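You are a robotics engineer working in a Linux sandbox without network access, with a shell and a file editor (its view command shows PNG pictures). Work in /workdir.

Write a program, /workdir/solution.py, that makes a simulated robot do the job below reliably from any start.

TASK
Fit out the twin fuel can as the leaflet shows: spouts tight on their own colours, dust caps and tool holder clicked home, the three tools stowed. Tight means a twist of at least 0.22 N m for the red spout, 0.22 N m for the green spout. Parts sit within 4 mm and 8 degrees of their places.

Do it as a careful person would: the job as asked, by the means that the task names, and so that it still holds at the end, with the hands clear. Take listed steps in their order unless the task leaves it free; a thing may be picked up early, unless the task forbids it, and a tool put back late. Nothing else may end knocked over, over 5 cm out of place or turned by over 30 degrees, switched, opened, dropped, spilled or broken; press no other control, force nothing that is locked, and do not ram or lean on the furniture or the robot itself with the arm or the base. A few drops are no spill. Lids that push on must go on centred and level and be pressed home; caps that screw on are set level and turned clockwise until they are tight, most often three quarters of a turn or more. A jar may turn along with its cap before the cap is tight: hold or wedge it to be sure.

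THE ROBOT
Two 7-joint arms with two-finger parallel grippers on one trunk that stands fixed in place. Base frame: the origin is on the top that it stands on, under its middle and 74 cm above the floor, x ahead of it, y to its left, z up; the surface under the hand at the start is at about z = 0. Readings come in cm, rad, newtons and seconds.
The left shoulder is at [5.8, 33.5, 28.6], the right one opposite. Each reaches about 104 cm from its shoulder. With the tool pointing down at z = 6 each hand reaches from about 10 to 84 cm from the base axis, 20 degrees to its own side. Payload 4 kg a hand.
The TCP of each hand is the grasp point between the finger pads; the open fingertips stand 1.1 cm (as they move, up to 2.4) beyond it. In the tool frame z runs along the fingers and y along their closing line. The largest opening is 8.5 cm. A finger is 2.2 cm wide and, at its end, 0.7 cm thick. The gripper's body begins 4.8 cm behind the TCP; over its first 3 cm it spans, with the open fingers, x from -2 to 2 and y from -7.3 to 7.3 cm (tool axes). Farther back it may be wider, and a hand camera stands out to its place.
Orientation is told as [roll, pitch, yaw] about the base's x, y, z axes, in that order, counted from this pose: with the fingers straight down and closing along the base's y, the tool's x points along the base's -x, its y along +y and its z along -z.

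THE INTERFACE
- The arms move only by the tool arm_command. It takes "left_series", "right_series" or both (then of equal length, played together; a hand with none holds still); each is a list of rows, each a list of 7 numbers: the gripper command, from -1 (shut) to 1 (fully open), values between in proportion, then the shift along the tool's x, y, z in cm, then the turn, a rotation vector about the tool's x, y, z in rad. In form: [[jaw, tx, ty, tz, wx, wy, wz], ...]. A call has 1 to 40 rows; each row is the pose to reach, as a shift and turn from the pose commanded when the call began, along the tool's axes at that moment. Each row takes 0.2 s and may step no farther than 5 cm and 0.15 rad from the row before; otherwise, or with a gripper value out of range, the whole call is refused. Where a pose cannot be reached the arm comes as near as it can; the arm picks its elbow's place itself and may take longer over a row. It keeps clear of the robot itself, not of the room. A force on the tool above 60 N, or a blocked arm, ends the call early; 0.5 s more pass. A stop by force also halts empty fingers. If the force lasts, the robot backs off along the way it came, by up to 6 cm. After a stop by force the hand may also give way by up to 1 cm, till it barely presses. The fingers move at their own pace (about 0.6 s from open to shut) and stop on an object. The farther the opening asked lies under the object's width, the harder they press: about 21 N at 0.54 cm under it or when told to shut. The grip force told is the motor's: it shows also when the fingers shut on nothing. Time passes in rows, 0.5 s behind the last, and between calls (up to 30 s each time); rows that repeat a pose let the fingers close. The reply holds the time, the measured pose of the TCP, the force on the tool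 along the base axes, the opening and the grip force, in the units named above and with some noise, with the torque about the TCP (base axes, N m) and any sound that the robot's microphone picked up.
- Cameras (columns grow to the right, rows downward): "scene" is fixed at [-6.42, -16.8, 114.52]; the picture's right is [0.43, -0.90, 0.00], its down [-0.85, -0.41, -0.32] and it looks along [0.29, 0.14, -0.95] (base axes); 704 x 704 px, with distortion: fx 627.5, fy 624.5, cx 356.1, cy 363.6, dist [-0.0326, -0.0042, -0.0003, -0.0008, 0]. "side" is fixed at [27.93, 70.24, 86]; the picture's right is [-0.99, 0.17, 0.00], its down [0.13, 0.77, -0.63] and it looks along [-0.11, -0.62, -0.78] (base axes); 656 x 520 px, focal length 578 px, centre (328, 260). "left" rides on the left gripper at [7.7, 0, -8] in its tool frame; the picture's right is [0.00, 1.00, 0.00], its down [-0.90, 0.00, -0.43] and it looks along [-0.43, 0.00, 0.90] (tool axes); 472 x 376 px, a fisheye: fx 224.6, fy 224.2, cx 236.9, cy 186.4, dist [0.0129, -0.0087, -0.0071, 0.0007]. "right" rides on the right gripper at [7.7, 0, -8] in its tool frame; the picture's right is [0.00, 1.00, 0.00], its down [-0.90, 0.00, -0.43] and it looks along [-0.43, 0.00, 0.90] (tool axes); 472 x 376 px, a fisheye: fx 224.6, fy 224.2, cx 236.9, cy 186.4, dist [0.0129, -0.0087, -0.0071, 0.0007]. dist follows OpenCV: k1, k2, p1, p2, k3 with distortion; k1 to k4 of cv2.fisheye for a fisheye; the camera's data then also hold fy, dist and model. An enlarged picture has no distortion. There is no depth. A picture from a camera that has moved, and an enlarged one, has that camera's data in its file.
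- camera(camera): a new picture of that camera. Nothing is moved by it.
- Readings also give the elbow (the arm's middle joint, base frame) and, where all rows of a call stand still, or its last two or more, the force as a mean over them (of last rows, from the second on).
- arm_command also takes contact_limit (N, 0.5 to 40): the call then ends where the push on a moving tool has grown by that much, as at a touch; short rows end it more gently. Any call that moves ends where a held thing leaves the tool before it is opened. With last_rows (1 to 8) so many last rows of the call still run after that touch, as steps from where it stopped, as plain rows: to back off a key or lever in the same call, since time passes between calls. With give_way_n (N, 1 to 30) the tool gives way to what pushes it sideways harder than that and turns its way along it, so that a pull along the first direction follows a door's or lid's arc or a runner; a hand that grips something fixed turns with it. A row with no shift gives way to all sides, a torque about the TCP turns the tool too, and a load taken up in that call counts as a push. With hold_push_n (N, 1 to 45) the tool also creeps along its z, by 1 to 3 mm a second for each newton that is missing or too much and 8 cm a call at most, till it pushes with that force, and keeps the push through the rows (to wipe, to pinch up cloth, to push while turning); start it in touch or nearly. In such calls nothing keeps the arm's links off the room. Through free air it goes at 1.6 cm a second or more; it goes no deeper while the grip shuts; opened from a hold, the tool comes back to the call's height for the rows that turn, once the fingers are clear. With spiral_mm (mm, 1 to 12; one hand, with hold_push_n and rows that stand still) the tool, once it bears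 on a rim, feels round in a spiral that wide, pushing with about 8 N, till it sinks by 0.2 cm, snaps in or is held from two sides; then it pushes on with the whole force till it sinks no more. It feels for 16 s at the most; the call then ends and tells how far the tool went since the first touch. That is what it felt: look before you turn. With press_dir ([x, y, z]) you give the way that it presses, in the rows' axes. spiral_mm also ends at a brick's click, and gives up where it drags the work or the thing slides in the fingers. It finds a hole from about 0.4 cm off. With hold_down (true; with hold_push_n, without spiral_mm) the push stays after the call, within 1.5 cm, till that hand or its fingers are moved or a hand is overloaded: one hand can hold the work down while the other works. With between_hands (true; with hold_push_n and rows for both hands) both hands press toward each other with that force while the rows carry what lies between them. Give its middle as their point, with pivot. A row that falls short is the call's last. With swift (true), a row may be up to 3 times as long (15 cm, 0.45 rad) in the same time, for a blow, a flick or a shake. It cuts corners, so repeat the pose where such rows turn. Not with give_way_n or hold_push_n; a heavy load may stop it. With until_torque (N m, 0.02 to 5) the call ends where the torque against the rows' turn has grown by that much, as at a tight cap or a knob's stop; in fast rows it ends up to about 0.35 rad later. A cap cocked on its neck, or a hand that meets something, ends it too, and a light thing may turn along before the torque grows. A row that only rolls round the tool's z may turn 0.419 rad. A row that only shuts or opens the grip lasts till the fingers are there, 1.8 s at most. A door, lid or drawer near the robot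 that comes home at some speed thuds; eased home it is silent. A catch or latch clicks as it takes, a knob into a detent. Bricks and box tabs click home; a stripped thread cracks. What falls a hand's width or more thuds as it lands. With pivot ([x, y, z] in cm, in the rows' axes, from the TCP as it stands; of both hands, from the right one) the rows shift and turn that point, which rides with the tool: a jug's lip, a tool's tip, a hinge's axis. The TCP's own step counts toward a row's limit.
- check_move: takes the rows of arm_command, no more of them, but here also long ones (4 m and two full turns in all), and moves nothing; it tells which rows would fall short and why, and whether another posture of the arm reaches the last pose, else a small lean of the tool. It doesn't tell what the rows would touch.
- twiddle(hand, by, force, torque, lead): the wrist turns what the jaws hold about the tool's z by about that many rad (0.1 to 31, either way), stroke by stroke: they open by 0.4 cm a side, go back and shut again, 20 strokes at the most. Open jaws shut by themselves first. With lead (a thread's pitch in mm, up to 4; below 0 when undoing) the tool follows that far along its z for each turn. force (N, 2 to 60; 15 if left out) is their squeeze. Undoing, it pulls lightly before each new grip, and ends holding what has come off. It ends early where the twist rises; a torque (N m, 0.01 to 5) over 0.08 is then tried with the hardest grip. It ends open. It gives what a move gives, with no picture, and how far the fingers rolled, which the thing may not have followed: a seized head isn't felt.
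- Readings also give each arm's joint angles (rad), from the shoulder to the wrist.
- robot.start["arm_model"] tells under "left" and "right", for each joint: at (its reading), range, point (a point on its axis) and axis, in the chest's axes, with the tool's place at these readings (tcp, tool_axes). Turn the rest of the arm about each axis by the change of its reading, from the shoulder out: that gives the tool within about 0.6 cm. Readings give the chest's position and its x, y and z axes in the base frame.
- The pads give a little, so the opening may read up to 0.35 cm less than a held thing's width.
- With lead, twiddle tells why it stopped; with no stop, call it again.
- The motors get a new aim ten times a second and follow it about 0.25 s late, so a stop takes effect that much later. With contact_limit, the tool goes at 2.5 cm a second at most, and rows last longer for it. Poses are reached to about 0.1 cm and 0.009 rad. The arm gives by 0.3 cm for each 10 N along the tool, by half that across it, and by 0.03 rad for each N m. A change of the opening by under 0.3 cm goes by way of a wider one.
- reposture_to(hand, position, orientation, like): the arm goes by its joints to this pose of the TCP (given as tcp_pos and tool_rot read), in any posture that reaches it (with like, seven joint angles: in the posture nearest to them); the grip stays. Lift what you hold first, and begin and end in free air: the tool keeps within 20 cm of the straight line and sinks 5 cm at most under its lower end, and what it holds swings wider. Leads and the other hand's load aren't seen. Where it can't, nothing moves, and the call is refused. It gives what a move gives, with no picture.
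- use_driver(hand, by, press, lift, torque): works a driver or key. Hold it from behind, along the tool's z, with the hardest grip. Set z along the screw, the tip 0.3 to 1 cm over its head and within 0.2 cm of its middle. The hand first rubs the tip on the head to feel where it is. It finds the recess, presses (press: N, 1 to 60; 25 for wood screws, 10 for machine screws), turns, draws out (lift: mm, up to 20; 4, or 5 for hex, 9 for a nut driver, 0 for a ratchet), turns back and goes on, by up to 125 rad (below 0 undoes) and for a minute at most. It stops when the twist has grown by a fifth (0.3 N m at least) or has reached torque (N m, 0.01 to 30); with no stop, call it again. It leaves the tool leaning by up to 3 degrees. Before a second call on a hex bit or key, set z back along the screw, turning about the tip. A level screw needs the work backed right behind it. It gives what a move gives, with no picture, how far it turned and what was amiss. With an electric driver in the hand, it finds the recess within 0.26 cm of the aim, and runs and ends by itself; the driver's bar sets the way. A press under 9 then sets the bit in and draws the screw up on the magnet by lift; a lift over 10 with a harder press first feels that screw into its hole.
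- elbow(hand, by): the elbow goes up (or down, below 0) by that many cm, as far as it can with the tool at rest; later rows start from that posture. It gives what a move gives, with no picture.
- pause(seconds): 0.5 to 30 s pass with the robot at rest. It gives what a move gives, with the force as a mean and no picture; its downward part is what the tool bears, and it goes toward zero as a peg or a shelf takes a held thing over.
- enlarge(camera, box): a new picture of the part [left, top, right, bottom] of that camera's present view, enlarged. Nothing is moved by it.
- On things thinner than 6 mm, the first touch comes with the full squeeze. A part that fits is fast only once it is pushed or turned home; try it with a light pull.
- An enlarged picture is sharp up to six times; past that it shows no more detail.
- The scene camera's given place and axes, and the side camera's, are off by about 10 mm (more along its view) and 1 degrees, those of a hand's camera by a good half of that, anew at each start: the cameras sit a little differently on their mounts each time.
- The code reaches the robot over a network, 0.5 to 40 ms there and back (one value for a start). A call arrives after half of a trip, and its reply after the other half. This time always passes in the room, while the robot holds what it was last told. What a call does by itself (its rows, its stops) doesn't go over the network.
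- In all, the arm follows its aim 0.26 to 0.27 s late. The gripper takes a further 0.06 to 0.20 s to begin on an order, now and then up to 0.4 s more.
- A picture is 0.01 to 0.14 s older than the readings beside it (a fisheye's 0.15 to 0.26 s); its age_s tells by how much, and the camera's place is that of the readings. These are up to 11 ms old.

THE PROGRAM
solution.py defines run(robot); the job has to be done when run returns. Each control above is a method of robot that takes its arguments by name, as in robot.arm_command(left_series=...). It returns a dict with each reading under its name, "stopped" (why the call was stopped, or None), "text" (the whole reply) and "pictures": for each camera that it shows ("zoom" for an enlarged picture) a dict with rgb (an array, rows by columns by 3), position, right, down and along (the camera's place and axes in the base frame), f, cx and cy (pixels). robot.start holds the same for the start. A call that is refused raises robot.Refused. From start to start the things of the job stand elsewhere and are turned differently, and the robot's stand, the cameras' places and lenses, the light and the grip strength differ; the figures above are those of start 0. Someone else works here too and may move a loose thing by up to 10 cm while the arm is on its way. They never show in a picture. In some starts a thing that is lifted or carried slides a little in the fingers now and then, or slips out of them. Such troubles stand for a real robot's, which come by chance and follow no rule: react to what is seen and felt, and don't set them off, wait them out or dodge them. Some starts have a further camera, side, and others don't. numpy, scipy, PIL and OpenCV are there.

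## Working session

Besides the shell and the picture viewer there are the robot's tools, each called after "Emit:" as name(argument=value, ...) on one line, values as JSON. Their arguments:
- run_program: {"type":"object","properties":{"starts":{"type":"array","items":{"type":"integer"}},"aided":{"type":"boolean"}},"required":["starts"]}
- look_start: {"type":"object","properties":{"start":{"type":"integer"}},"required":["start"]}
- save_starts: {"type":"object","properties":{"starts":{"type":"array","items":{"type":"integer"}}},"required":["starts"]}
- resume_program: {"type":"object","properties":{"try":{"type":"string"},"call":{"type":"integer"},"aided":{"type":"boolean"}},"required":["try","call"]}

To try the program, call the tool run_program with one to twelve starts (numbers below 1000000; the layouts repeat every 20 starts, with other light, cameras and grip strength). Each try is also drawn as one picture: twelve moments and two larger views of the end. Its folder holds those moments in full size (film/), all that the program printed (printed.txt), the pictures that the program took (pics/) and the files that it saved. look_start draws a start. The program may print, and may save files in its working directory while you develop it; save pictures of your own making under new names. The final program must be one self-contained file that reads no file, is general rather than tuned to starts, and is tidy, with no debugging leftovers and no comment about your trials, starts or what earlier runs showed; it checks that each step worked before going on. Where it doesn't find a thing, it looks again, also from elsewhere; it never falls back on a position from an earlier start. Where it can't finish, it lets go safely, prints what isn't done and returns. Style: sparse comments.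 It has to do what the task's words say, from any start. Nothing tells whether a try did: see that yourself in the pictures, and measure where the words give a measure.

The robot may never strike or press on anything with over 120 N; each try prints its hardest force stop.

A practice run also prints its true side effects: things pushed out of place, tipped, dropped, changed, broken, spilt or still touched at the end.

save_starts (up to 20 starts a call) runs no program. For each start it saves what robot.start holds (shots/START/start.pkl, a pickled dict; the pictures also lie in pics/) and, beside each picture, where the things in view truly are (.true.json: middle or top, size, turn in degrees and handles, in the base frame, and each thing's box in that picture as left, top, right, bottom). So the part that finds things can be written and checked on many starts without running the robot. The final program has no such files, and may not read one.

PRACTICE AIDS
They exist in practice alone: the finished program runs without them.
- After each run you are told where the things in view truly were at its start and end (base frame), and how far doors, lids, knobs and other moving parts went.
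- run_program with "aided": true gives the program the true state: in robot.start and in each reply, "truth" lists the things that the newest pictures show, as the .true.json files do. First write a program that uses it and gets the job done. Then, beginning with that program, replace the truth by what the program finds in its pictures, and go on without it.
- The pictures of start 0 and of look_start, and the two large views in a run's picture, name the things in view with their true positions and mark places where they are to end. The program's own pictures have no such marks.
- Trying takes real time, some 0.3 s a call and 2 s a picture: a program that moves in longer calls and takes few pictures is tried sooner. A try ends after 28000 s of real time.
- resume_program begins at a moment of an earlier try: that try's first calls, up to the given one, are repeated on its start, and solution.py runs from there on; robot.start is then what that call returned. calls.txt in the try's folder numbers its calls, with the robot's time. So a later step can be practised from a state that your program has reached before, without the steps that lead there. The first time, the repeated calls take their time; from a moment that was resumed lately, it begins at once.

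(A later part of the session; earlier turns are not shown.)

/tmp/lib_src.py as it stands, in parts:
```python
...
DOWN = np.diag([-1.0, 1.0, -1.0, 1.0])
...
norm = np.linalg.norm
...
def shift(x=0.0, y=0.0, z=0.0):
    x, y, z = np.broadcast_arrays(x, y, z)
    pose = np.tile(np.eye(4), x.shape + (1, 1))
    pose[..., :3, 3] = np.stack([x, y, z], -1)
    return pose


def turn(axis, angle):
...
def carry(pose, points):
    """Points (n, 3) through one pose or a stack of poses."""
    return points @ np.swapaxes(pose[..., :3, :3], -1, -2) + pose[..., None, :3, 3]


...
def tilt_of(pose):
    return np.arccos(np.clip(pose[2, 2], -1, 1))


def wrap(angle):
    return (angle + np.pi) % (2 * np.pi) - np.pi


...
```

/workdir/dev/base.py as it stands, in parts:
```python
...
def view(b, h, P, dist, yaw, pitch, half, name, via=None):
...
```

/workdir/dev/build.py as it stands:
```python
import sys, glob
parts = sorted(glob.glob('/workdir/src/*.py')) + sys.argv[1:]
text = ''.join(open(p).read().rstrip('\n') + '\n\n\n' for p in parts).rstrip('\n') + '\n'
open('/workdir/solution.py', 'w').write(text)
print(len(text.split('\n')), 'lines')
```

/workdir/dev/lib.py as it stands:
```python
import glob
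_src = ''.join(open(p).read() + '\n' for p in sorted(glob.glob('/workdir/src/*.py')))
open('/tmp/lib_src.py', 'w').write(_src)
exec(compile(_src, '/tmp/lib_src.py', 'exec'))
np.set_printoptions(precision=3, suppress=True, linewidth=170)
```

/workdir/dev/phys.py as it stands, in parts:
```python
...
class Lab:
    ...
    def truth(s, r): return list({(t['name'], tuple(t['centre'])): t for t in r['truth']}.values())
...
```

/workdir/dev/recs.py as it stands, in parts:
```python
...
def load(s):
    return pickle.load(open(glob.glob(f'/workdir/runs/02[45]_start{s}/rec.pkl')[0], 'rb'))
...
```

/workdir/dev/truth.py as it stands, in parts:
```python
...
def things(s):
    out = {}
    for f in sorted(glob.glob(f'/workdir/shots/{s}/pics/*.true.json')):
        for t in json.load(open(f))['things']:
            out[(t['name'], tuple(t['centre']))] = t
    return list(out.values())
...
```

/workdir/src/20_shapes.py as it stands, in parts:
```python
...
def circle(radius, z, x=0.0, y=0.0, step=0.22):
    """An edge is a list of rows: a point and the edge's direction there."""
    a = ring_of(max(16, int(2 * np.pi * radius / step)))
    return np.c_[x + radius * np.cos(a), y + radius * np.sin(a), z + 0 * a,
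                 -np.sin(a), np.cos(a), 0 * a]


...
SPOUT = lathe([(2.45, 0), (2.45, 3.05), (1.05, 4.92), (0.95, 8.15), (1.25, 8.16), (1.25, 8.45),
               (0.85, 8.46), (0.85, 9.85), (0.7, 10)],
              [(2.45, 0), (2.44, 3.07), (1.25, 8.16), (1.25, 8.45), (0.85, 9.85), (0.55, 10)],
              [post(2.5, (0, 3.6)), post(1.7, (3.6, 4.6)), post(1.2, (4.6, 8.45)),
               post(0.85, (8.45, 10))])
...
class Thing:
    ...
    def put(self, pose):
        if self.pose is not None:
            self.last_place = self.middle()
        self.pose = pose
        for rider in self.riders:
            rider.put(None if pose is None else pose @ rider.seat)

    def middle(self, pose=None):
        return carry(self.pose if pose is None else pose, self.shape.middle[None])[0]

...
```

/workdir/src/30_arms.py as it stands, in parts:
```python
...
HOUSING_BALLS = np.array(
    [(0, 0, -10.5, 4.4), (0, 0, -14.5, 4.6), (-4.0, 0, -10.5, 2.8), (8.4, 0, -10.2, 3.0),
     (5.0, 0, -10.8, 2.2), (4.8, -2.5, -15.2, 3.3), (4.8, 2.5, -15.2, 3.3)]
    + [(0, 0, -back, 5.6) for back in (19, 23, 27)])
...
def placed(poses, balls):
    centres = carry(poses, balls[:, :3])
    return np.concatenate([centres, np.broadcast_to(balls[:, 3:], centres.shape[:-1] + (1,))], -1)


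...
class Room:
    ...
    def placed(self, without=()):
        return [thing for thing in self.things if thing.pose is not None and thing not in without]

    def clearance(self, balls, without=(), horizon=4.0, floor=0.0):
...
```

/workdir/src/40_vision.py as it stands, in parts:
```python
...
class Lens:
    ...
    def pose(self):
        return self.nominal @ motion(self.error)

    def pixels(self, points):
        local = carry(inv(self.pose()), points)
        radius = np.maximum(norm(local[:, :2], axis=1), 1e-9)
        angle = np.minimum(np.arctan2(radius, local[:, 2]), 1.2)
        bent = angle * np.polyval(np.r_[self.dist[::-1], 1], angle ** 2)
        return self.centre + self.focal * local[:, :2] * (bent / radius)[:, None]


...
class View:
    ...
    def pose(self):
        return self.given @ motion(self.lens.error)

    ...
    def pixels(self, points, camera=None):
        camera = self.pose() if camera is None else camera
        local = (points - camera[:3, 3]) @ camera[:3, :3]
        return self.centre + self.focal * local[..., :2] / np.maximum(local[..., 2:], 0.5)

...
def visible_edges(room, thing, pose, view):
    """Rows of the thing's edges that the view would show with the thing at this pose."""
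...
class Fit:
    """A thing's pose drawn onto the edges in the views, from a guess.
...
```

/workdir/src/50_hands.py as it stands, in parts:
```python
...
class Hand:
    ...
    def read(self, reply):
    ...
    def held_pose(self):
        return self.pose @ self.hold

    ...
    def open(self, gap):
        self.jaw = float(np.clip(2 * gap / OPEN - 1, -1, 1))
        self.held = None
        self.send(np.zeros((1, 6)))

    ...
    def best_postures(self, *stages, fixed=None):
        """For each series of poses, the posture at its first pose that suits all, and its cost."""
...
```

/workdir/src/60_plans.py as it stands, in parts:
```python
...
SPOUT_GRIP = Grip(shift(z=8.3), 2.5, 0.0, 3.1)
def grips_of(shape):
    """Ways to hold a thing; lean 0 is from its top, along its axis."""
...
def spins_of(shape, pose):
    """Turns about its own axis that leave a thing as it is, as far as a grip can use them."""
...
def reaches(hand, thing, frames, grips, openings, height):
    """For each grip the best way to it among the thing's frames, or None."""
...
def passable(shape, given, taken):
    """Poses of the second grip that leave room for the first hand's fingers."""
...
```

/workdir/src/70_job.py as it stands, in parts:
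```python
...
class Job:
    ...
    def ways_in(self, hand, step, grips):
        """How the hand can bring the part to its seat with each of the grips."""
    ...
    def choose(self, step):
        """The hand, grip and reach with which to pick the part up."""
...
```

```bash
cd /workdir && cat dev/world.py dev/phys.py dev/truth.py dev/vis.py dev/feas.py dev/recs.py dev/mont.py; ls runs shots | head -80
```

```text
def truth_pose(t):
    """dev only: model pose from a truth entry"""
    c = np.array(t['centre'], float); yaw = np.radians(t['yaw']); n = t['name']
    if n == 'twin fuel can': return shift(c[0], c[1], 0) @ turn('z', yaw) @ shift(0, 1.0, 0)
    if n == 'tool holder': return shift(*c) @ turn('z', yaw) @ shift(0, -0.45, -4.9)
    if n == 'pocket wedge': return shift(*c) @ turn('z', yaw) @ turn('x', np.radians(t['tilt'])) @ shift(z=-5.5)
    if n == 'timber crayon': return shift(*c) @ turn('z', yaw) @ turn('x', -np.radians(t['tilt'])) @ shift(z=-5.25)
    if n == 'black plug spanner': return shift(*c) @ turn('z', yaw) @ turn('x', np.radians(t['tilt'])) @ shift(0.48, 0, -8.05)
    if 'tray' in n or 'leaflet' in n: return shift(c[0], c[1], 0) @ turn('z', yaw)
    return shift(c[0], c[1], c[2] - t['size'][2] / 2)
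LEAFLET_DEV = Shape([block((-21, 21), (-9.7 + 3.2 * k, 9.7), (0, 4.5 * (k + 1))) for k in range(6)])
SHAPE_OF = {'twin fuel can': CAN, 'sealing ring': RING, 'neck strainer': STRAINER, 'pocket wedge': WEDGE, 'timber crayon': CRAYON,
            'black plug spanner': SPANNER, 'red spout': SPOUT, 'green spout': SPOUT, 'red dust cap': CAP, 'green dust cap': CAP,
            'tool holder': HOLDER, 'blue fittings tray': BLUE_TRAY, 'beige tool tray': TOOL_TRAY, 'fuel can leaflet': LEAFLET_DEV}
def truth_things(ts):
    out = []
    for t in ts:
        th = Thing(t['name'], SHAPE_OF[t['name']]); th.pose = truth_pose(t); out.append(th)
    return out
np.set_printoptions(precision=3, suppress=True, linewidth=170)
def extra(r):
    return [l for l in r['text'].split('\n') if l and not any(l.startswith(k) for k in ('left_', 'right_', 'chest', 'clock', 'truth', 'head')) and 'joints allow' not in l]
class Spy:
    def __init__(s, robot): s.r = robot; s.start = robot.start; s.Refused = robot.Refused; s.n = 0; s.loud = False
    def __getattr__(s, name):
        def f(**kw):
            r = getattr(s.r, name)(**kw); s.n += 1; s.last = r
            ex = [e[:200] for e in extra(r)] if name not in ('camera', 'enlarge') else []
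            if ex: print('   #%d %s' % (s.n, name), ex)
            return r
        return f
class Lab:
    def __init__(s, robot):
        s.r = Spy(robot); s.T = truth_things(s.truth(robot.start) if 'arm_model' in robot.start and robot.start['clock'] == 0 else s.truth({'truth': s.r.camera(camera='scene')['truth'] + s.r.camera(camera='side')['truth']})); s.room = Room(s.T)
        leaf = s.by('leaflet'); s.room.wall = leaf[0].pose[0, 3] + 11.9 if leaf else 70
        s.L, s.R = Hand(s.r, s.room, 'left', 1), Hand(s.r, s.room, 'right', -1); s.L.other, s.R.other = s.R, s.L
    def truth(s, r): return list({(t['name'], tuple(t['centre'])): t for t in r['truth']}.values())
    def by(s, n): return [t for t in s.T if n in t.name]
    def tell(s, *names):
        ts = s.truth(s.r.camera(camera='scene')) + s.truth(s.r.camera(camera='side'))
        for t in {(t['name'], tuple(t['centre'])): t for t in ts}.values():
            if any(n in t['name'] for n in names): print('   truth', t['name'], t['centre'], t['yaw'], t['tilt'])
    def say(s, tag, h): print('#%d' % s.r.n, tag, h.pose[:3, 3], 'F', h.force, 'T', h.torque, 'gap', h.gap, s.r.last[h.name + '_grasp_force'], '' if not h.held else h.held_pose()[:3, 3])
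    def snap(s, h, name, box=(150, 130, 322, 302)):
        z = s.r.enlarge(camera=h.name, box=list(box))['pictures']['zoom']; cv2.imwrite(name + '.png', z['rgb'][::-1, ::-1, ::-1])
    def plan(s, th, goal, up, G=None):
        G = G or grips_of(th.shape); best = (np.inf,)
        for h in (s.L, s.R):
            a = reaches(h, th, spins_of(th.shape, th.pose), G, (2.0, 1.1), 7)
            b = reaches(h, th, spins_of(th.shape, shift(z=up) @ goal), G, (0.9,), 8)
            for g, x, y in zip(G, a, b):
                if x and y and g.cost + x.cost + y.cost < best[0]: best = (g.cost + x.cost + y.cost, h, g, x, y)
        return best[1:]
    def pick(s, h, th, g, a):
        h.other.park(); h.open(a.opening); h.travel(a.joints)
        h.glide(shift(z=1.5) @ a.pose); h.settle(shift(z=1.5) @ a.pose, within=0.06)
        h.move(a.pose, 0.4, contact_limit=8); h.settle(a.pose); h.shut(); s.say('grip ' + th.name, h)
        h.width = h.gap; h.held = th; h.hold = inv(g.pose); th.pose = None
        h.rise(7); h.rest(); s.say('lift', h)
    def over(s, h, b, goal, height):
        h.travel(b.joints)
        for z in (height + 1.5, height + 0.5, height):
            aim = aligned(h.held_pose(), shift(z=z) @ goal) if h.held.shape.round else shift(z=z) @ goal
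            h.glide(aim @ inv(h.hold), 0.8)
        h.settle(aim @ inv(h.hold), h.hold[:3, 3]); s.say('over', h)
    def down(s, h, d, **kw):
        h.move(shift(z=-d) @ h.pose, 0.2, **kw); s.say('down', h)
    def release(s, h, goal):
        th = h.held; h.open(h.width + 1.0); s.say('open', h); th.pose = goal; h.rise(7)
def plan2(s, th, goal, up, high):
    G = grips_of(th.shape); opts = []
    A = {h: reaches(h, th, spins_of(th.shape, th.pose), G, (2.0, 1.1), 7) for h in (s.L, s.R)}
    B = {h: reaches(h, th, spins_of(th.shape, shift(z=up) @ goal), G, (0.9,), high) for h in (s.L, s.R)}
    for h in (s.L, s.R):
        for g, a in zip(G, A[h]):
            for k, b in zip(G, B[h.other]):
                if a and b: opts.append((g.cost + a.cost + k.cost + b.cost + 2 * k.lean ** 2, h, g, a, k, b))
    opts.sort(key=lambda o: o[0])
    for c, h, g, a, k, b in opts:
        takes = passable(th.shape, g, k)
        m = len(takes) and meeting(h, h.other, g.pose, takes)
        if m: return c, h, g, a, k, b, m
import json, glob, pickle, numpy as np
def things(s):
    out = {}
    for f in sorted(glob.glob(f'/workdir/shots/{s}/pics/*.true.json')):
        for t in json.load(open(f))['things']:
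            out[(t['name'], tuple(t['centre']))] = t
    return list(out.values())
if __name__ == '__main__':
    ab = {'twin fuel can':'can','sealing ring':'ring','neck strainer':'str','pocket wedge':'wed','timber crayon':'cray','black plug spanner':'span','red spout':'Rs','green spout':'Gs','red dust cap':'Rc','green dust cap':'Gc','tool holder':'hold','blue fittings tray':'BT','beige tool tray':'TT','fuel can leaflet':'leaf'}
    for s in range(20):
        T = sorted(things(s), key=lambda t: list(ab).index(t['name']) if t['name'] in ab else 99)
        print(s, ' '.join(f"{ab.get(t['name'],t['name'])}({t['centre'][0]:.0f},{t['centre'][1]:.0f}" + (f";{t['yaw']:.0f}" if ab.get(t['name']) in ('can','hold','BT','TT','wed','cray','span','leaf') else '') + ')' for t in T))
from lib import *
from recs import *
import time, sys
exec(open('/workdir/dev/world.py').read())
def views_of(r):
    lens = {}
    for k, d in r['lens'].items():
        l = Lens.__new__(Lens); l.__dict__.update(d); l.error = np.zeros(6); lens[k] = l
    out = []
    for v in r['views']:
        G = v['given']
        p = dict(rgb=v['rgb'], f=v['f'], cx=v['c'][0], cy=v['c'][1], position=G[:3, 3], right=G[:3, 0], down=G[:3, 1], along=G[:3, 2])
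        w = View(p, lens[v['hand']], v['tool'], v['balls']); w.tag, w.hand, w.rgb = v['tag'], v['hand'], v['rgb']; out.append(w)
    return lens, out
def draw(view, items, up=1, crop=None):
    im = cv2.resize(np.ascontiguousarray(getattr(view, 'rgb', view.image.astype('u1'))[:, :, ::-1]), None, fx=up, fy=up, interpolation=cv2.INTER_CUBIC)
    for pose, rows in items:
        for u, v in (view.pixels(carry(pose, rows[:, :3])) + 0.5) * up - 0.5:
            if abs(u) < 5000 and abs(v) < 5000: cv2.circle(im, (int(round(u * 16)), int(round(v * 16))), 12, (0, 255, 255), -1, cv2.LINE_AA, 4)
    return im
def sheet(ims, cols, size=400, out='/tmp/m.png'):
    ims = [cv2.resize(i, (size, size), interpolation=cv2.INTER_AREA) for i in ims]
    while len(ims) % cols: ims.append(ims[0] * 0)
    cv2.imwrite(out, np.vstack([np.hstack(ims[i:i + cols]) for i in range(0, len(ims), cols)]))
def yaw_of(p): return np.degrees(np.arctan2(p[1, 0], p[0, 0]))
def calibrated(s):
    cal = {**pickle.load(open('/workdir/dev/cal0.pkl', 'rb')), **pickle.load(open('/workdir/dev/cal1.pkl', 'rb'))}
    r = load(s); lens, V = views_of(r)
    for h in lens: lens[h].error = cal[s, h][0]
    return r, V, cal[s, 'left'][1]
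cv2.setNumThreads(1)
from lib import *
exec(open('world.py').read())
import truth, pickle, time, sys
class R: pass
def setup(s):
    r=R(); r.start=pickle.load(open(f'/workdir/shots/{s}/start.pkl','rb'))
    T=truth_things(truth.things(s)); room=Room(T)
    leaf=[t for t in T if 'leaflet' in t.name]; wed=[t for t in T if 'wedge' in t.name][0]
    room.wall=leaf[0].pose[0,3]+11.9 if leaf else wed.pose[0,3]+40
    L,Rr=Hand(r,room,'left',1),Hand(r,room,'right',-1); L.other,Rr.other=Rr,L
    return room,L,Rr
if __name__=='__main__':
  for s in map(int,sys.argv[1:]):
    room,L,Rr=setup(s); T=room.things; by=lambda n:[t for t in T if n in t.name]
    can=by('fuel can')[0] if 'twin' in by('fuel can')[0].name else by('twin')[0]; can=by('twin')[0]; C=can.pose; H=C@HOLDER_SEAT
    jobs=[(by('ring')[0],C@shift(-9.2,0,16.7),0.8),(by('ring')[1],C@shift(9.2,0,16.7),0.8),(by('strainer')[0],C@shift(-9.2,0,16.35),0.8),(by('strainer')[1],C@shift(9.2,0,16.35),0.8),
      (by('red spout')[0],C@shift(-9.2,0,17.3),0),(by('green spout')[0],C@shift(9.2,0,17.3),0),(by('red dust')[0],C@shift(-9.2,0,25.8),0.3),(by('green dust')[0],C@shift(9.2,0,25.8),0.3),(by('holder')[0],H,0.2),
      (by('wedge')[0],H@shift(0,0,2.1),0.3),(by('crayon')[0],H@shift(4.5,0,1.8),0.3),(by('spanner')[0],H@shift(-4.5,0,0.3),0.3)]
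    jobs=[j for j in jobs]
    out=[]; t0=time.time()
    for th,goal,up in jobs:
        G=grips_of(th.shape); best=(np.inf,); pk=pl=0
        for h in (L,Rr):
            a=reaches(h,th,spins_of(th.shape,th.pose),G,(2.0,1.1),7)
            b=reaches(h,th,spins_of(th.shape,shift(z=up)@goal),G,(0.9,),8)
            pk+=sum(x is not None for x in a); pl+=sum(x is not None for x in b)
            for g,x,y in zip(G,a,b):
                if x and y and g.cost+x.cost+y.cost<best[0]: best=(g.cost+x.cost+y.cost,h.name[0],int(round(np.degrees(g.lean))))
        out.append(f'{best[0]:.1f}{best[1]}{best[2]}' if len(best)>1 else f'--({pk},{pl})')
        th.pose=goal
    print(s,' '.join(out),f'{time.time()-t0:.0f}s',flush=True)
import pickle, glob
def rec_paths():
    return sorted(glob.glob('/workdir/runs/02[45]_start*/rec.pkl'))
def load(s):
    return pickle.load(open(glob.glob(f'/workdir/runs/02[45]_start{s}/rec.pkl')[0], 'rb'))
STARTS = [10, 12, 20, 23, 26, 28, 31, 33, 35, 36, 37, 39]
import sys
from PIL import Image
out=sys.argv[1]; cols=int(sys.argv[2]); sc=float(sys.argv[3]); fs=sys.argv[4:]
ims=[Image.open(f).convert('RGB') for f in fs]
ims=[i.resize((int(i.width*sc),int(i.height*sc)),Image.LANCZOS) for i in ims]
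w=max(i.width for i in ims); h=max(i.height for i in ims)
M=Image.new('RGB',(cols*w,((len(ims)+cols-1)//cols)*h))
for k,i in enumerate(ims): M.paste(i,((k%cols)*w,(k//cols)*h))
M.save(out)
runs:
002_start0
003_start0
004_start7
005_start7
006_start7
007_start17
008_start7
009_start7
010_start1
011_start1
012_start1
013_start1
014_start1
015_start1
016_start1
017_start1
018_start1
019_start1
020_start1
021_start1
022_start1
023_start10
023_start12
024_start10
024_start12
025_start20
025_start23
025_start26
025_start28
025_start31
025_start33
025_start35
025_start36
025_start37
025_start39

shots:
0
1
10
11
12
13
14
15
16
17
18
19
2
3
4
5
6
7
8
9
```

View /workdir/start0/pics/000_scene.png

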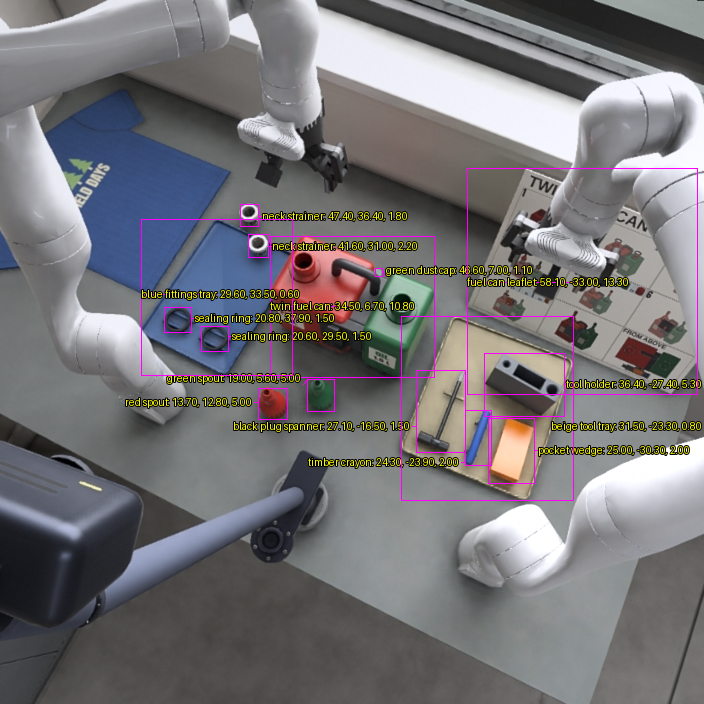

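```bash
cd /workdir && python dev/truth.py && python dev/build.py && python -c "import solution"
```

```text
0 can(34,7;-89) ring(21,38) ring(21,30) str(47,36) str(42,31) wed(25,-30;-87) cray(24,-24;-87) span(27,-16;-87) Rs(14,13) Gs(19,6) Rc(46,-4) Gc(47,7) hold(36,-27;-96) BT(30,34;-91) TT(32,-23;-87) leaf(58,-33;-90)
1 can(33,1;30) ring(28,32) ring(28,23) str(45,20) str(17,34) wed(30,-36;-90) cray(29,-30;-90) span(32,-22;-90) Rs(58,8) Gs(55,37) Rc(48,35) Gc(62,22) hold(47,-31;-90) BT(37,28;-90) TT(37,-30;-90) leaf(63,-38;-90)
2 can(46,3;175) ring(28,32) ring(28,23) str(56,35) str(18,28) wed(30,-34;-92) cray(29,-28;-92) span(33,-21;-92) Rs(46,29) Gs(22,11) Rc(51,16) Gc(53,26) hold(47,-30;-92) BT(37,28;-90) TT(37,-28;-92)
3 can(34,0;115) ring(18,32) ring(18,23) str(18,6) str(17,-12) wed(20,-37;-88) cray(20,-30;-88) span(22,-23;-88) Rs(26,35) Gs(15,12) Rc(35,39) Gc(26,24) hold(38,-28;-107) BT(27,28;-90) leaf(53,-38;-90)
4 can(25,-1;97) ring(18,32) ring(18,23) str(26,25) str(43,14) wed(20,-37;-91) cray(20,-30;-91) span(23,-23;-91) Rs(52,24) Gs(9,11) Rc(38,33) Gc(44,-8) hold(32,-36;87) BT(27,28;-90) TT(27,-30;-91) leaf(53,-36;-91)
5 can(24,11;33) ring(28,42) ring(28,33) str(57,41) str(34,38) wed(30,-26;-90) cray(29,-20;-90) span(33,-12;-90) Rs(43,42) Gs(65,36) Rc(22,32) Gc(56,13) hold(45,-25;-116) BT(37,38;-90) TT(37,-20;-90)
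6 can(49,-10;-15) ring(23,27) ring(23,18) str(7,23) str(29,6) wed(25,-41;-89) cray(24,-35;-89) span(28,-28;-89) Rs(49,21) Gs(17,6) Rc(50,29) Gc(48,6) hold(38,-38;-179) BT(32,22;-90) TT(32,-34;-89) leaf(58,-43;-90)
7 can(51,4;-90) ring(20,37) ring(20,28) str(36,40) str(50,27) wed(25,-31;-90) cray(24,-25;-90) span(28,-17;-90) Rs(49,36) Gs(25,0) Rc(34,1) Gc(13,15) hold(42,-26;-90) BT(29,33;-85) TT(32,-24;-90) leaf(57,-32;-90)
8 can(46,9;137) ring(28,42) ring(28,33) str(35,30) str(20,25) wed(30,-26;-90) cray(29,-20;-90) span(33,-12;-90) Rs(15,39) Gs(48,37) Rc(26,19) Gc(55,32) hold(47,-21;-90) BT(37,38;-90) TT(37,-20;-90) leaf(63,-28;-90)
9 can(25,0;20) ring(28,32) ring(28,23) str(24,16) str(15,40) wed(30,-35;-91) cray(29,-28;-91) span(33,-21;-91) Rs(55,36) Gs(55,11) Rc(55,21) Gc(52,26) hold(43,-32;-1) BT(37,28;-90) TT(37,-28;-91) leaf(63,-38;-90)
10 can(17,-0;-85) ring(28,32) ring(28,23) str(20,20) str(20,39) wed(30,-36;-90) cray(29,-30;-90) span(33,-22;-90) Rs(58,10) Gs(40,-1) Rc(45,25) Gc(36,21) hold(47,-31;-90) BT(37,28;-90) TT(37,-30;-90)
11 can(26,-5;-88) ring(18,27) ring(18,18) str(10,7) str(29,27) wed(20,-42;-90) cray(19,-36;-90) span(22,-29;-90) Rs(37,20) Gs(40,0) Rc(13,-2) Gc(45,8) hold(46,-12;-69) TT(27,-36;-90) leaf(53,-43;-90)
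12 can(53,6;87) ring(23,37) ring(23,28) str(43,37) str(37,4) wed(25,-31;-90) cray(24,-25;-90) span(28,-17;-90) Rs(15,9) Gs(25,16) Rc(50,23) Gc(44,45) hold(14,-16;100) BT(32,32;-90) TT(32,-24;-90) leaf(58,-33;-90)
13 can(30,4;88) ring(28,37) ring(28,28) str(46,26) str(53,15) wed(30,-31;-90) cray(29,-25;-90) span(33,-17;-90) Rs(55,33) Gs(16,36) Rc(45,12) Gc(32,21) hold(42,-30;-102) BT(37,32;-90) TT(37,-24;-90) leaf(63,-33;-90)
14 can(40,-3;4) ring(23,27) ring(23,18) str(16,35) str(39,18) wed(25,-41;-90) cray(24,-35;-90) span(28,-27;-90) Rs(52,17) Gs(50,26) Rc(4,23) Gc(22,8) hold(42,-36;-90) BT(32,22;-90) TT(32,-34;-90) leaf(58,-43;-90)
15 can(30,5;-89) ring(18,37) ring(18,28) str(10,24) str(30,39) wed(20,-31;-90) cray(19,-25;-90) span(22,-17;-90) Rs(43,18) Gs(14,17) Rc(29,44) Gc(45,40) hold(33,-31;144) BT(27,32;-90) leaf(53,-34;-89)
16 can(32,4;-85) ring(20,38) ring(20,30) str(57,13) str(18,10) wed(25,-31;-90) cray(24,-25;-90) span(28,-17;-90) Rs(17,18) Gs(50,36) Rc(44,12) Gc(50,12) hold(41,-28;-69) BT(29,34;-92) TT(32,-24;-90) leaf(58,-33;-90)
17 can(37,12;-87) ring(28,42) ring(28,33) str(18,36) str(54,39) wed(29,-27;-90) cray(29,-21;-90) span(32,-14;-90) Rs(41,44) Gs(54,7) Rc(24,20) Gc(37,36) hold(45,-26;104) BT(37,38;-90) TT(36,-21;-90) leaf(63,-28;-90)
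18 can(20,1;-84) ring(28,32) ring(28,23) str(20,28) str(50,1) wed(30,-35;-88) cray(30,-29;-88) span(32,-22;-88) Rs(62,27) Gs(53,13) Rc(43,10) Gc(35,20) hold(39,-4;-4) BT(37,28;-90) TT(37,-29;-88)
19 can(40,-4;-79) ring(27,27) ring(26,19) str(39,27) str(39,20) wed(30,-42;-88) cray(30,-35;-88) span(32,-28;-88) Rs(56,-7) Gs(47,20) Rc(55,13) Gc(62,21) hold(44,-39;-68) BT(36,23;-91) TT(37,-35;-88)
1911 lines
```

```bash
cd /workdir/dev && cat > world.py <<'EOF'
def truth_pose(t):
    """dev only: model pose from a truth entry"""
    c = np.array(t['centre'], float); yaw = np.radians(t['yaw']); n = t['name']
    if n == 'twin fuel can': return shift(c[0], c[1], 0) @ turn('z', yaw) @ shift(0, 1.0, 0)
    if n == 'tool holder': return shift(*c) @ turn('z', yaw) @ shift(0, -0.45, -4.9)
    if n == 'pocket wedge': return shift(*c) @ turn('z', yaw) @ turn('x', np.radians(t['tilt'])) @ shift(z=-5.5)
    if n == 'timber crayon': return shift(*c) @ turn('z', yaw) @ turn('x', -np.radians(t['tilt'])) @ shift(z=-5.25)
    if n == 'black plug spanner': return shift(*c) @ turn('z', yaw) @ turn('x', np.radians(t['tilt'])) @ shift(0.48, 0, -8.05)
    if 'tray' in n or 'leaflet' in n: return shift(c[0], c[1], 0) @ turn('z', yaw)
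    return shift(c[0], c[1], c[2] - t['size'][2] / 2)
def match_truth(job):
    """name in truth -> things of the job"""
    S = [s.thing for s in job.steps]
    return {'twin fuel can': [job.can], 'sealing ring': S[0:2], 'neck strainer': S[2:4], 'red spout': [S[4]], 'green spout': [S[5]],
            'red dust cap': [S[6]], 'green dust cap': [S[7]], 'tool holder': [S[8]], 'pocket wedge': [S[9]], 'timber crayon': [S[10]],
            'black plug spanner': [S[11]], 'blue fittings tray': [job.trays[0]], 'beige tool tray': [job.trays[1]], 'fuel can leaflet': [job.leaflet]}
def set_truth(job, ts):
    m = {k: list(v) for k, v in match_truth(job).items()}
    for t in ts:
        if m.get(t['name']): m[t['name']].pop(0).put(truth_pose(t))
    wedge = job.steps[9].thing
    x = job.leaflet.pose[0, 3] + 11.9 if job.leaflet.pose is not None else round((wedge.middle()[0] + 40) / 5) * 5
    job.wall.put(shift(x, 0, 0) @ FACING)
    if job.trays[1].pose is None: job.trays[1].put(shift(*(wedge.middle()[:2] + [6.7, 6.7]), 0) @ FACING)
    job.unseen.put(None)
EOF
cat > feas.py <<'EOF'
from lib import *
exec(open('/workdir/dev/world.py').read())
import truth, pickle, time, sys
class R: pass
def setup(s):
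    r = R(); r.start = pickle.load(open(f'/workdir/shots/{s}/start.pkl', 'rb'))
    job = Job(r); set_truth(job, truth.things(s)); return job
if __name__ == '__main__':
  for s in map(int, sys.argv[1:]):
    job = setup(s); out = []; t0 = time.time()
    for step in job.steps:
        try:
            h, g, r = job.choose(step)
            way, = job.ways_in(h, step, [g])
            out.append(f'{g.cost + r.cost + (way.cost if way else 0):.1f}{h.name[0]}{int(round(np.degrees(g.lean)))}' + ('' if way else 'H'))
        except Trouble as e:
            G = grips_of(step.thing.shape)
            pk = sum(x is not None for h in job.hands for x in reaches(h, step.thing, spins_of(step.thing.shape, step.thing.pose), G, (2.0, 1.1), 12))
            pl = sum(x is not None for h in job.hands for x in job.ways_in(h, step, G))
            out.append(f'--({pk},{pl})')
        step.thing.seat = step.seat; step.thing.put(job.can.pose @ step.seat); job.can.riders.append(step.thing)
    print(s, ' '.join(out), f'{time.time()-t0:.0f}s', flush=True)
EOF
export OMP_NUM_THREADS=1 OPENBLAS_NUM_THREADS=1; (python feas.py 0 1 2 3 4 5 6 7 8 9 > /tmp/f0.txt 2>&1 &  python feas.py 10 11 12 13 14 15 16 17 18 19 > /tmp/f1.txt 2>&1; wait); cat /tmp/f0.txt /tmp/f1.txt
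```

```text
0 0.7r15 0.4r0 0.2l0 0.3l0 0.6r0 0.3r0 2.0l-30 0.8r-15 0.5r0 0.2l90H 0.3l-90H 0.3l90H 27s
1 0.4r0 0.4r0 0.2r0 0.7r-15 0.3l0 0.3l0 0.7l0 0.3l0 0.2r0 0.4r120H 0.2l-90H 0.2l105H 29s
2 0.6r-15 0.4r0 0.4l0 0.6r15 0.4l0 0.3r0 0.7r-15 0.3l0 0.7r0 1.5l75 0.2l-90H 0.2l105H 30s
3 1.3r-15 0.4r0 0.5r-15 0.3l0 --(17,2) 0.3r0 1.6l30 0.3r0 0.8r0 0.7r120H 0.5l75H 0.2l105H 27s
4 0.7r15 0.5r0 0.3r0 0.2l0 0.3l0 0.4r0 0.5r-15 0.4l0 0.7l15 0.6r135H 0.5l75H 0.2l105H 28s
5 1.1r15 0.8r15 0.3l0 0.4l15 0.2l0 --(8,2) 0.4r0 0.3l0 0.3r0 1.3r105 0.3l-90H 0.2r105H 36s
6 0.4r0 0.6r0 0.6r-15 0.5r0 0.3l0 0.5r0 0.4l0 0.7r15 0.4r0 1.8r-105 0.8r-45H 0.2l90H 40s
7 0.7r15 0.4r0 0.5l-15 0.4l0 0.3l0 0.3r0 0.3l0 0.5r0 0.4r0 1.8l-90 0.2l-90H 0.3l90H 39s
8 1.0l15 0.6r-15 0.5r-15 0.5r0 --(13,2) 0.2l0 0.6r-15 0.3l0 1.2l0 0.2l90H 0.3l-90H 0.2r105H 37s
9 0.4r0 0.4r0 0.3r0 1.4r30 0.3l0 0.3l0 0.3l0 1.4l15 0.3r0 1.5r105 0.2l-90H 0.2l105H 39s
10 0.5r0 0.5r0 0.5r15 0.5r15 0.4l0 0.3l0 0.3l0 0.5r0 0.4r0 0.4r-105H 0.2l-90H 0.2l105H 33s
11 0.5r15 0.5r0 0.4r0 0.5r0 0.3l0 0.6l0 0.9l0 0.4l0 0.4r0 0.6r-120H 1.0r-45H 0.1l105H 24s
12 0.6r15 0.7r-15 0.4l0 0.3l0 0.4r0 1.1l0 1.6l-30 0.3l0 --(49,0) 0.2l90H --(30,0) --(44,0) 31s
13 0.5r15 0.5r0 0.3l0 0.3l0 0.3l0 --(13,2) 0.4l0 3.0r-15 0.6r0 0.3r105H 0.2l-90H 0.3l120H 30s
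14 0.4r0 0.6r0 0.8r-15 0.4l0 0.3l0 0.4l0 0.7r-15 0.5r0 0.4r0 1.9r-105 0.8r60H 0.2l90H 29s
15 1.6r15 0.7r15 0.6r-15 0.6r15 0.4l0 0.3r0 1.2l-15 0.3l0 0.8r-15 0.2l-90H 5.9l45 0.3l-90H 32s
16 0.6r15 0.5r0 0.3l0 0.3r0 0.5r0 0.2l0 0.7r-15 0.3r0 0.3r0 0.2l90H 0.2l-90H 0.3l120H 43s
17 0.9l15 0.5r-15 0.7r15 0.3l0 0.2l0 0.3r0 0.7r-15 0.5l0 0.6r0 0.2l90H 0.2l-90H 0.2r105H 37s
18 0.5r0 0.4r0 0.3r0 0.3r0 --(12,2) 0.3r0 0.4r0 0.5r0 0.3r0 0.4r-105H 0.2l-90H 0.2l105H 34s
19 0.4r0 0.4r0 0.3l0 0.4r0 0.4l0 0.5l0 0.3l0 0.8l-15 0.3r0 0.4r-105H 0.7r75H 0.1l90H 36s
```

```bash
cd /workdir/dev && cat > feas3.py <<'EOF'
from feas import *
for s, k in ((3, 4), (5, 5), (8, 4), (13, 5), (18, 4)):
    job = setup(s)
    for step in job.steps[:k]:
        step.thing.seat = step.seat; step.thing.put(job.can.pose @ step.seat); job.can.riders.append(step.thing)
    step = job.steps[k]; th = step.thing; G = grips_of(th.shape)
    print(s, th.name, th.pose[:3, 3], 'wall', job.wall.pose[0, 3])
    for h in job.hands:
        found = reaches(h, th, spins_of(th.shape, th.pose), G, (2.0, 1.1), 12)
        print('  ', h.name, [(int(round(np.degrees(g.lean))), g.width, round(r.cost, 1)) for g, r in zip(G, found) if r])
        poses = spins_of(th.shape, th.pose) @ SPOUT_GRIP.pose
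        print('     housing', job.room.clearance(placed(poses, HOUSING_BALLS), horizon=2.0).max(), 'strain', h.best_postures(poses)[1].min(), h.best_postures(shift(z=12) @ poses, poses)[1].min())
        ways = job.ways_in(h, step, G)
        print('     ways', [w and round(w.cost, 1) for w in ways[:2]])
    print('   passable', [(int(round(np.degrees(g.lean))), g.width, len(passable(SPOUT, g, SPOUT_GRIP))) for g in G])
EOF
python feas3.py
```

```text
3 spout of the red side [26.4 34.7  0.4] wall 65.0
   left [(-45, 2.5, np.float64(0.3)), (-30, 2.5, np.float64(0.3)), (-15, 2.5, np.float64(0.7)), (15, 2.5, np.float64(0.6)), (30, 2.5, np.float64(0.2)), (45, 2.5, np.float64(0.2)), (-45, 4.9, np.float64(0.5)), (45, 4.9, np.float64(0.3)), (60, 4.9, np.float64(0.3))]
     housing 2.0 strain inf inf
     ways [np.float64(0.2), None]
   right [(-45, 2.5, np.float64(0.3)), (-30, 2.5, np.float64(0.3)), (-15, 2.5, np.float64(0.2)), (15, 2.5, np.float64(0.3)), (30, 2.5, np.float64(0.2)), (45, 2.5, np.float64(0.2)), (-45, 4.9, np.float64(0.5)), (45, 4.9, np.float64(0.3))]
     housing 2.0 strain 0.7106563220368869 inf
     ways [np.float64(0.1), None]
   passable [(0, 2.5, 0), (-45, 2.5, 0), (-30, 2.5, 0), (-15, 2.5, 0), (15, 2.5, 0), (30, 2.5, 0), (45, 2.5, 0), (-135, 4.9, 4), (-120, 4.9, 4), (-105, 4.9, 4), (-90, 4.9, 4), (-75, 4.9, 4), (-60, 4.9, 1), (-45, 4.9, 0), (45, 4.9, 0), (60, 4.9, 0), (75, 4.9, 1), (90, 4.9, 4), (105, 4.9, 4), (120, 4.9, 4), (135, 4.9, 4)]
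5 spout of the green side [65.1 35.6  0. ] wall 70.0
   left [(-45, 2.5, np.float64(0.3)), (-30, 2.5, np.float64(1.8)), (-45, 4.9, np.float64(0.4)), (45, 4.9, np.float64(3.0)), (60, 4.9, np.float64(0.5))]
     housing -4.699999999999994 strain 0.1507866628109647 0.24493395415059757
     ways [np.float64(0.0), None]
   right [(-45, 2.5, np.float64(0.6)), (-45, 4.9, np.float64(0.2)), (60, 4.9, np.float64(0.6))]
     housing -4.699999999999994 strain inf inf
     ways [np.float64(0.2), None]
   passable [(0, 2.5, 0), (-45, 2.5, 0), (-30, 2.5, 0), (-15, 2.5, 0), (15, 2.5, 0), (30, 2.5, 0), (45, 2.5, 0), (-135, 4.9, 4), (-120, 4.9, 4), (-105, 4.9, 4), (-90, 4.9, 4), (-75, 4.9, 4), (-60, 4.9, 1), (-45, 4.9, 0), (45, 4.9, 0), (60, 4.9, 0), (75, 4.9, 1), (90, 4.9, 4), (105, 4.9, 4), (120, 4.9, 4), (135, 4.9, 4)]
8 spout of the red side [14.9 39.4  0. ] wall 75.0
   left [(-45, 2.5, np.float64(0.5)), (-30, 2.5, np.float64(1.1)), (30, 2.5, np.float64(1.3)), (45, 2.5, np.float64(0.5)), (-45, 4.9, np.float64(0.7)), (45, 4.9, np.float64(0.4)), (60, 4.9, np.float64(0.3))]
     housing -0.1377921931756827 strain inf inf
     ways [np.float64(0.2), None]
   right [(-45, 2.5, np.float64(0.4)), (-30, 2.5, np.float64(0.8)), (30, 2.5, np.float64(0.5)), (45, 2.5, np.float64(0.1)), (-45, 4.9, np.float64(1.9)), (45, 4.9, np.float64(0.1))]
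     housing -0.1377921931756827 strain inf inf
     ways [np.float64(0.3), None]
   passable [(0, 2.5, 0), (-45, 2.5, 0), (-30, 2.5, 0), (-15, 2.5, 0), (15, 2.5, 0), (30, 2.5, 0), (45, 2.5, 0), (-135, 4.9, 4), (-120, 4.9, 4), (-105, 4.9, 4), (-90, 4.9, 4), (-75, 4.9, 4), (-60, 4.9, 1), (-45, 4.9, 0), (45, 4.9, 0), (60, 4.9, 0), (75, 4.9, 1), (90, 4.9, 4), (105, 4.9, 4), (120, 4.9, 4), (135, 4.9, 4)]
13 spout of the green side [15.8 36.4  0. ] wall 75.0
   left [(-45, 2.5, np.float64(0.6)), (-30, 2.5, np.float64(1.2)), (30, 2.5, np.float64(2.8)), (45, 2.5, np.float64(0.5)), (-45, 4.9, np.float64(0.7)), (45, 4.9, np.float64(0.5)), (60, 4.9, np.float64(0.3))]
     housing -0.726958016088048 strain inf inf
     ways [np.float64(0.1), None]
   right [(-45, 2.5, np.float64(0.4)), (-30, 2.5, np.float64(0.4)), (-15, 2.5, np.float64(0.9)), (30, 2.5, np.float64(0.3)), (45, 2.5, np.float64(0.2)), (45, 4.9, np.float64(0.1))]
     housing -0.726958016088048 strain inf inf
     ways [np.float64(0.2), None]
   passable [(0, 2.5, 0), (-45, 2.5, 0), (-30, 2.5, 0), (-15, 2.5, 0), (15, 2.5, 0), (30, 2.5, 0), (45, 2.5, 0), (-135, 4.9, 4), (-120, 4.9, 4), (-105, 4.9, 4), (-90, 4.9, 4), (-75, 4.9, 4), (-60, 4.9, 1), (-45, 4.9, 0), (45, 4.9, 0), (60, 4.9, 0), (75, 4.9, 1), (90, 4.9, 4), (105, 4.9, 4), (120, 4.9, 4), (135, 4.9, 4)]
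18 spout of the red side [62.5 27.   0. ] wall 70.0
   left [(-45, 2.5, np.float64(0.3)), (-30, 2.5, np.float64(0.2)), (45, 2.5, np.float64(0.3)), (-45, 4.9, np.float64(0.6)), (45, 4.9, np.float64(0.2)), (60, 4.9, np.float64(0.2))]
     housing -2.0999999999999996 strain 0.14584043406137243 0.23018922885560034
     ways [np.float64(0.1), None]
   right [(-45, 2.5, np.float64(0.2)), (-30, 2.5, np.float64(0.3)), (45, 2.5, np.float64(0.4)), (-45, 4.9, np.float64(0.4)), (45, 4.9, np.float64(0.4)), (60, 4.9, np.float64(0.7))]
     housing -2.0999999999999996 strain inf inf
     ways [np.float64(0.1), None]
   passable [(0, 2.5, 0), (-45, 2.5, 0), (-30, 2.5, 0), (-15, 2.5, 0), (15, 2.5, 0), (30, 2.5, 0), (45, 2.5, 0), (-135, 4.9, 4), (-120, 4.9, 4), (-105, 4.9, 4), (-90, 4.9, 4), (-75, 4.9, 4), (-60, 4.9, 1), (-45, 4.9, 0), (45, 4.9, 0), (60, 4.9, 0), (75, 4.9, 1), (90, 4.9, 4), (105, 4.9, 4), (120, 4.9, 4), (135, 4.9, 4)]
```

```bash
cd /workdir/dev && cat > debug.py <<'EOF'
# ================================================================ dev only
import time, pickle, traceback, os
np.set_printoptions(precision=2, suppress=True, linewidth=200)
def truth_pose(t):
    c = np.array(t['centre'], float); yaw = np.radians(t['yaw']); n = t['name']
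    if n == 'twin fuel can': return shift(c[0], c[1], 0) @ turn('z', yaw) @ shift(0, 1.0, 0)
    return None
class Spy:
    def __init__(s, robot): s.r = robot; s.start = robot.start; s.Refused = robot.Refused; s.n = 0; s.clock = 0; s.truth = []; s.t0 = time.time()
    def __getattr__(s, name):
        def f(**kw):
            try: r = getattr(s.r, name)(**kw)
            except s.Refused as e:
                log('REFUSED', name, str(e)[:150]); raise
            s.n += 1; s.last = r; s.clock = r.get('clock', s.clock)
            if name in ('camera', 'enlarge'): s.truth = r.get('truth', [])
            else:
                ex = [l[:200] for l in r['text'].split('\n') if l and not any(l.startswith(k) for k in ('left_', 'right_', 'chest', 'clock', 'truth', 'head')) and 'joints allow' not in l]
                if ex: log(name, ex)
            return r
        return f
SPY = None; LOG = None; DEPTH = [0]
def log(*a):
    global LOG
    if LOG is None: LOG = open('log.txt', 'w')
    print('%4d %4.0f %4.0f' % (SPY.n, SPY.clock, time.time() - SPY.t0), ' ' * DEPTH[0], *a, file=LOG, flush=True)
def short(a):
    if isinstance(a, Step): return a.thing.name
    if isinstance(a, (Thing, Hand)): return a.name
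    if isinstance(a, (int, float, bool, str, np.floating)) or a is None: return str(round(a, 2) if isinstance(a, (float, np.floating)) else a)[:40]
    return '.'
def state(h):
    return f"{h.name[0]} {h.pose[:3, 3]} tilt {np.degrees(tilt_of(h.pose @ DOWN)):.0f} F{h.force} T{h.torque} gap {h.gap} q7 {h.joints[6]:.2f}" + (f" held {h.held_pose()[:3, 3]} tilt {np.degrees(tilt_of(h.held_pose())):.1f}" if h.held else '')
def trace(cls, name, enter=True, after=None):
    if not hasattr(cls, name): return
    old = getattr(cls, name)
    def new(self, *a, **k):
        if enter: log(name, *map(short, a))
        DEPTH[0] += 1
        try: r = old(self, *a, **k)
        except Trouble as e:
            log('!!', name, e); raise
        finally: DEPTH[0] -= 1
        if after: after(self, r, *a)
        return r
    setattr(cls, name, new)
def hand_after(name):
    return lambda s, r, h, *a: log(name, '->', short(r), state(h))
for n in ('survey', 'install', 'fetch', 'pass_over', 'check', 'set_down', 'make_room', 'click', 'screw', 'review'): trace(Job, n)
for n in ('take', 'lower', 'push', 'roll', 'let_go'): trace(Job, n, False, hand_after(n))
trace(Job, 'bring', True, lambda s, r, *a: log('brought', state(r)))
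trace(Job, 'choose', False, lambda s, r, *a: log('choose', r[0].name, 'lean %.0f' % np.degrees(r[1].lean), 'w', r[1].width, 'open', r[2].opening, 'cost %.1f' % r[2].cost))
trace(Job, 'twist', False, lambda s, r, h: log('twist %.2f' % r, state(h)))
trace(Job, 'free_roll', False, lambda s, r, h: log('free_roll', np.array(r)))
for n in ('seek', 'inspect'): trace(Scout, n)
trace(Scout, 'calibrate', True, lambda s, r, h, *a: log('lens', h.lens.error * [1, 1, 1, 57, 57, 57]))
trace(Scout, 'identify', False, lambda s, r, t, *a: log('identify', t.name, r, t.middle() if r else ''))
trace(Scout, 'confirm', False, lambda s, r, t, *a: None if r else log('confirm FAILED', t.name))
trace(Scout, 'feel', False, lambda s, r, h: log('feel', h.hold[:3, 3], state(h)))
TRUE_NAME = {'ring': 'sealing ring', 'strainer': 'neck strainer', 'spout of the red': 'red spout', 'spout of the green': 'green spout', 'cap of the red': 'red dust cap', 'cap of the green': 'green dust cap',
             'holder': 'tool holder', 'wedge': 'pocket wedge', 'crayon': 'timber crayon', 'spanner': 'black plug spanner', 'can': 'twin fuel can'}
NFIT = [0]
def overlay(view, room, thing, pose):
    im = np.ascontiguousarray(np.clip(view.image, 0, 255).astype('u1')[:, :, ::-1])
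    rows = visible_edges(room, thing, pose, view)
    px = view.pixels(carry(pose, rows[:, :3]))
    for u, v in px: cv2.circle(im, (int(round(u * 16)), int(round(v * 16))), 14, (0, 255, 255), -1, cv2.LINE_AA, 4)
    return cv2.resize(im, (420, 420), interpolation=cv2.INTER_AREA)
old_fit = Fit.__init__
def new_fit(self, room, thing, views, pose, *a, **k):
    old_fit(self, room, thing, views, pose, *a, **k)
    NFIT[0] += 1
    name = next((v for k_, v in TRUE_NAME.items() if k_ in thing.name), None)
    mid = thing.middle(self.pose); err = ''
    ts = [t for t in SPY.truth if t['name'] == name]
    if ts:
        t = min(ts, key=lambda t: norm(np.array(t['centre']) - mid))
        err = 'err %s' % (mid - t['centre'] if name != 'twin fuel can' else np.r_[(self.pose - truth_pose(t))[:2, 3], np.degrees(wrap(np.arctan2(self.pose[1, 0], self.pose[0, 0]) - np.radians(t['yaw'])))]) + ' truetilt %s' % t['tilt']
    log('fit%d' % NFIT[0], thing.name[:14], 'v%d' % len(views), 'sup %.2f n %d' % (self.support, self.count), 'mid', mid, 'tilt %.1f' % np.degrees(tilt_of(self.pose)), 'moved %.2f' % norm(mid - thing.middle(pose)), 'doubt', self.doubt[:3], err)
    if len(views) <= 4:
        os.makedirs('fits', exist_ok=True)
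        cv2.imwrite('fits/%d.jpg' % NFIT[0], np.hstack([overlay(v, room, thing, self.pose) for v in views]))
Fit.__init__ = new_fit
def snapshot(job, tag):
    things = {t.name: (t.pose, t.seat, t.last_place) for t in job.room.things}
    hands = {h.name: (h.lens.error, h.lens.nominal, h.jaw, h.held and h.held.name, h.hold, h.width) for h in job.hands}
    os.makedirs('snaps', exist_ok=True)
    pickle.dump((things, hands), open('snaps/%d.pkl' % SPY.n, 'wb')); log('SNAP', SPY.n, tag)
old_install = Job.install
def new_install(self, step):
    snapshot(self, step.thing.name); return old_install(self, step)
Job.install = new_install
def run(robot):
    global SPY
    SPY = Spy(robot)
    try:
        job = Job(SPY)
        job.run()
    except Exception:
        log(traceback.format_exc()); print(traceback.format_exc()[-700:])
    log('END')
EOF
cd .. && python dev/build.py dev/debug.py && python -c "import solution"
```

```text
2014 lines
```

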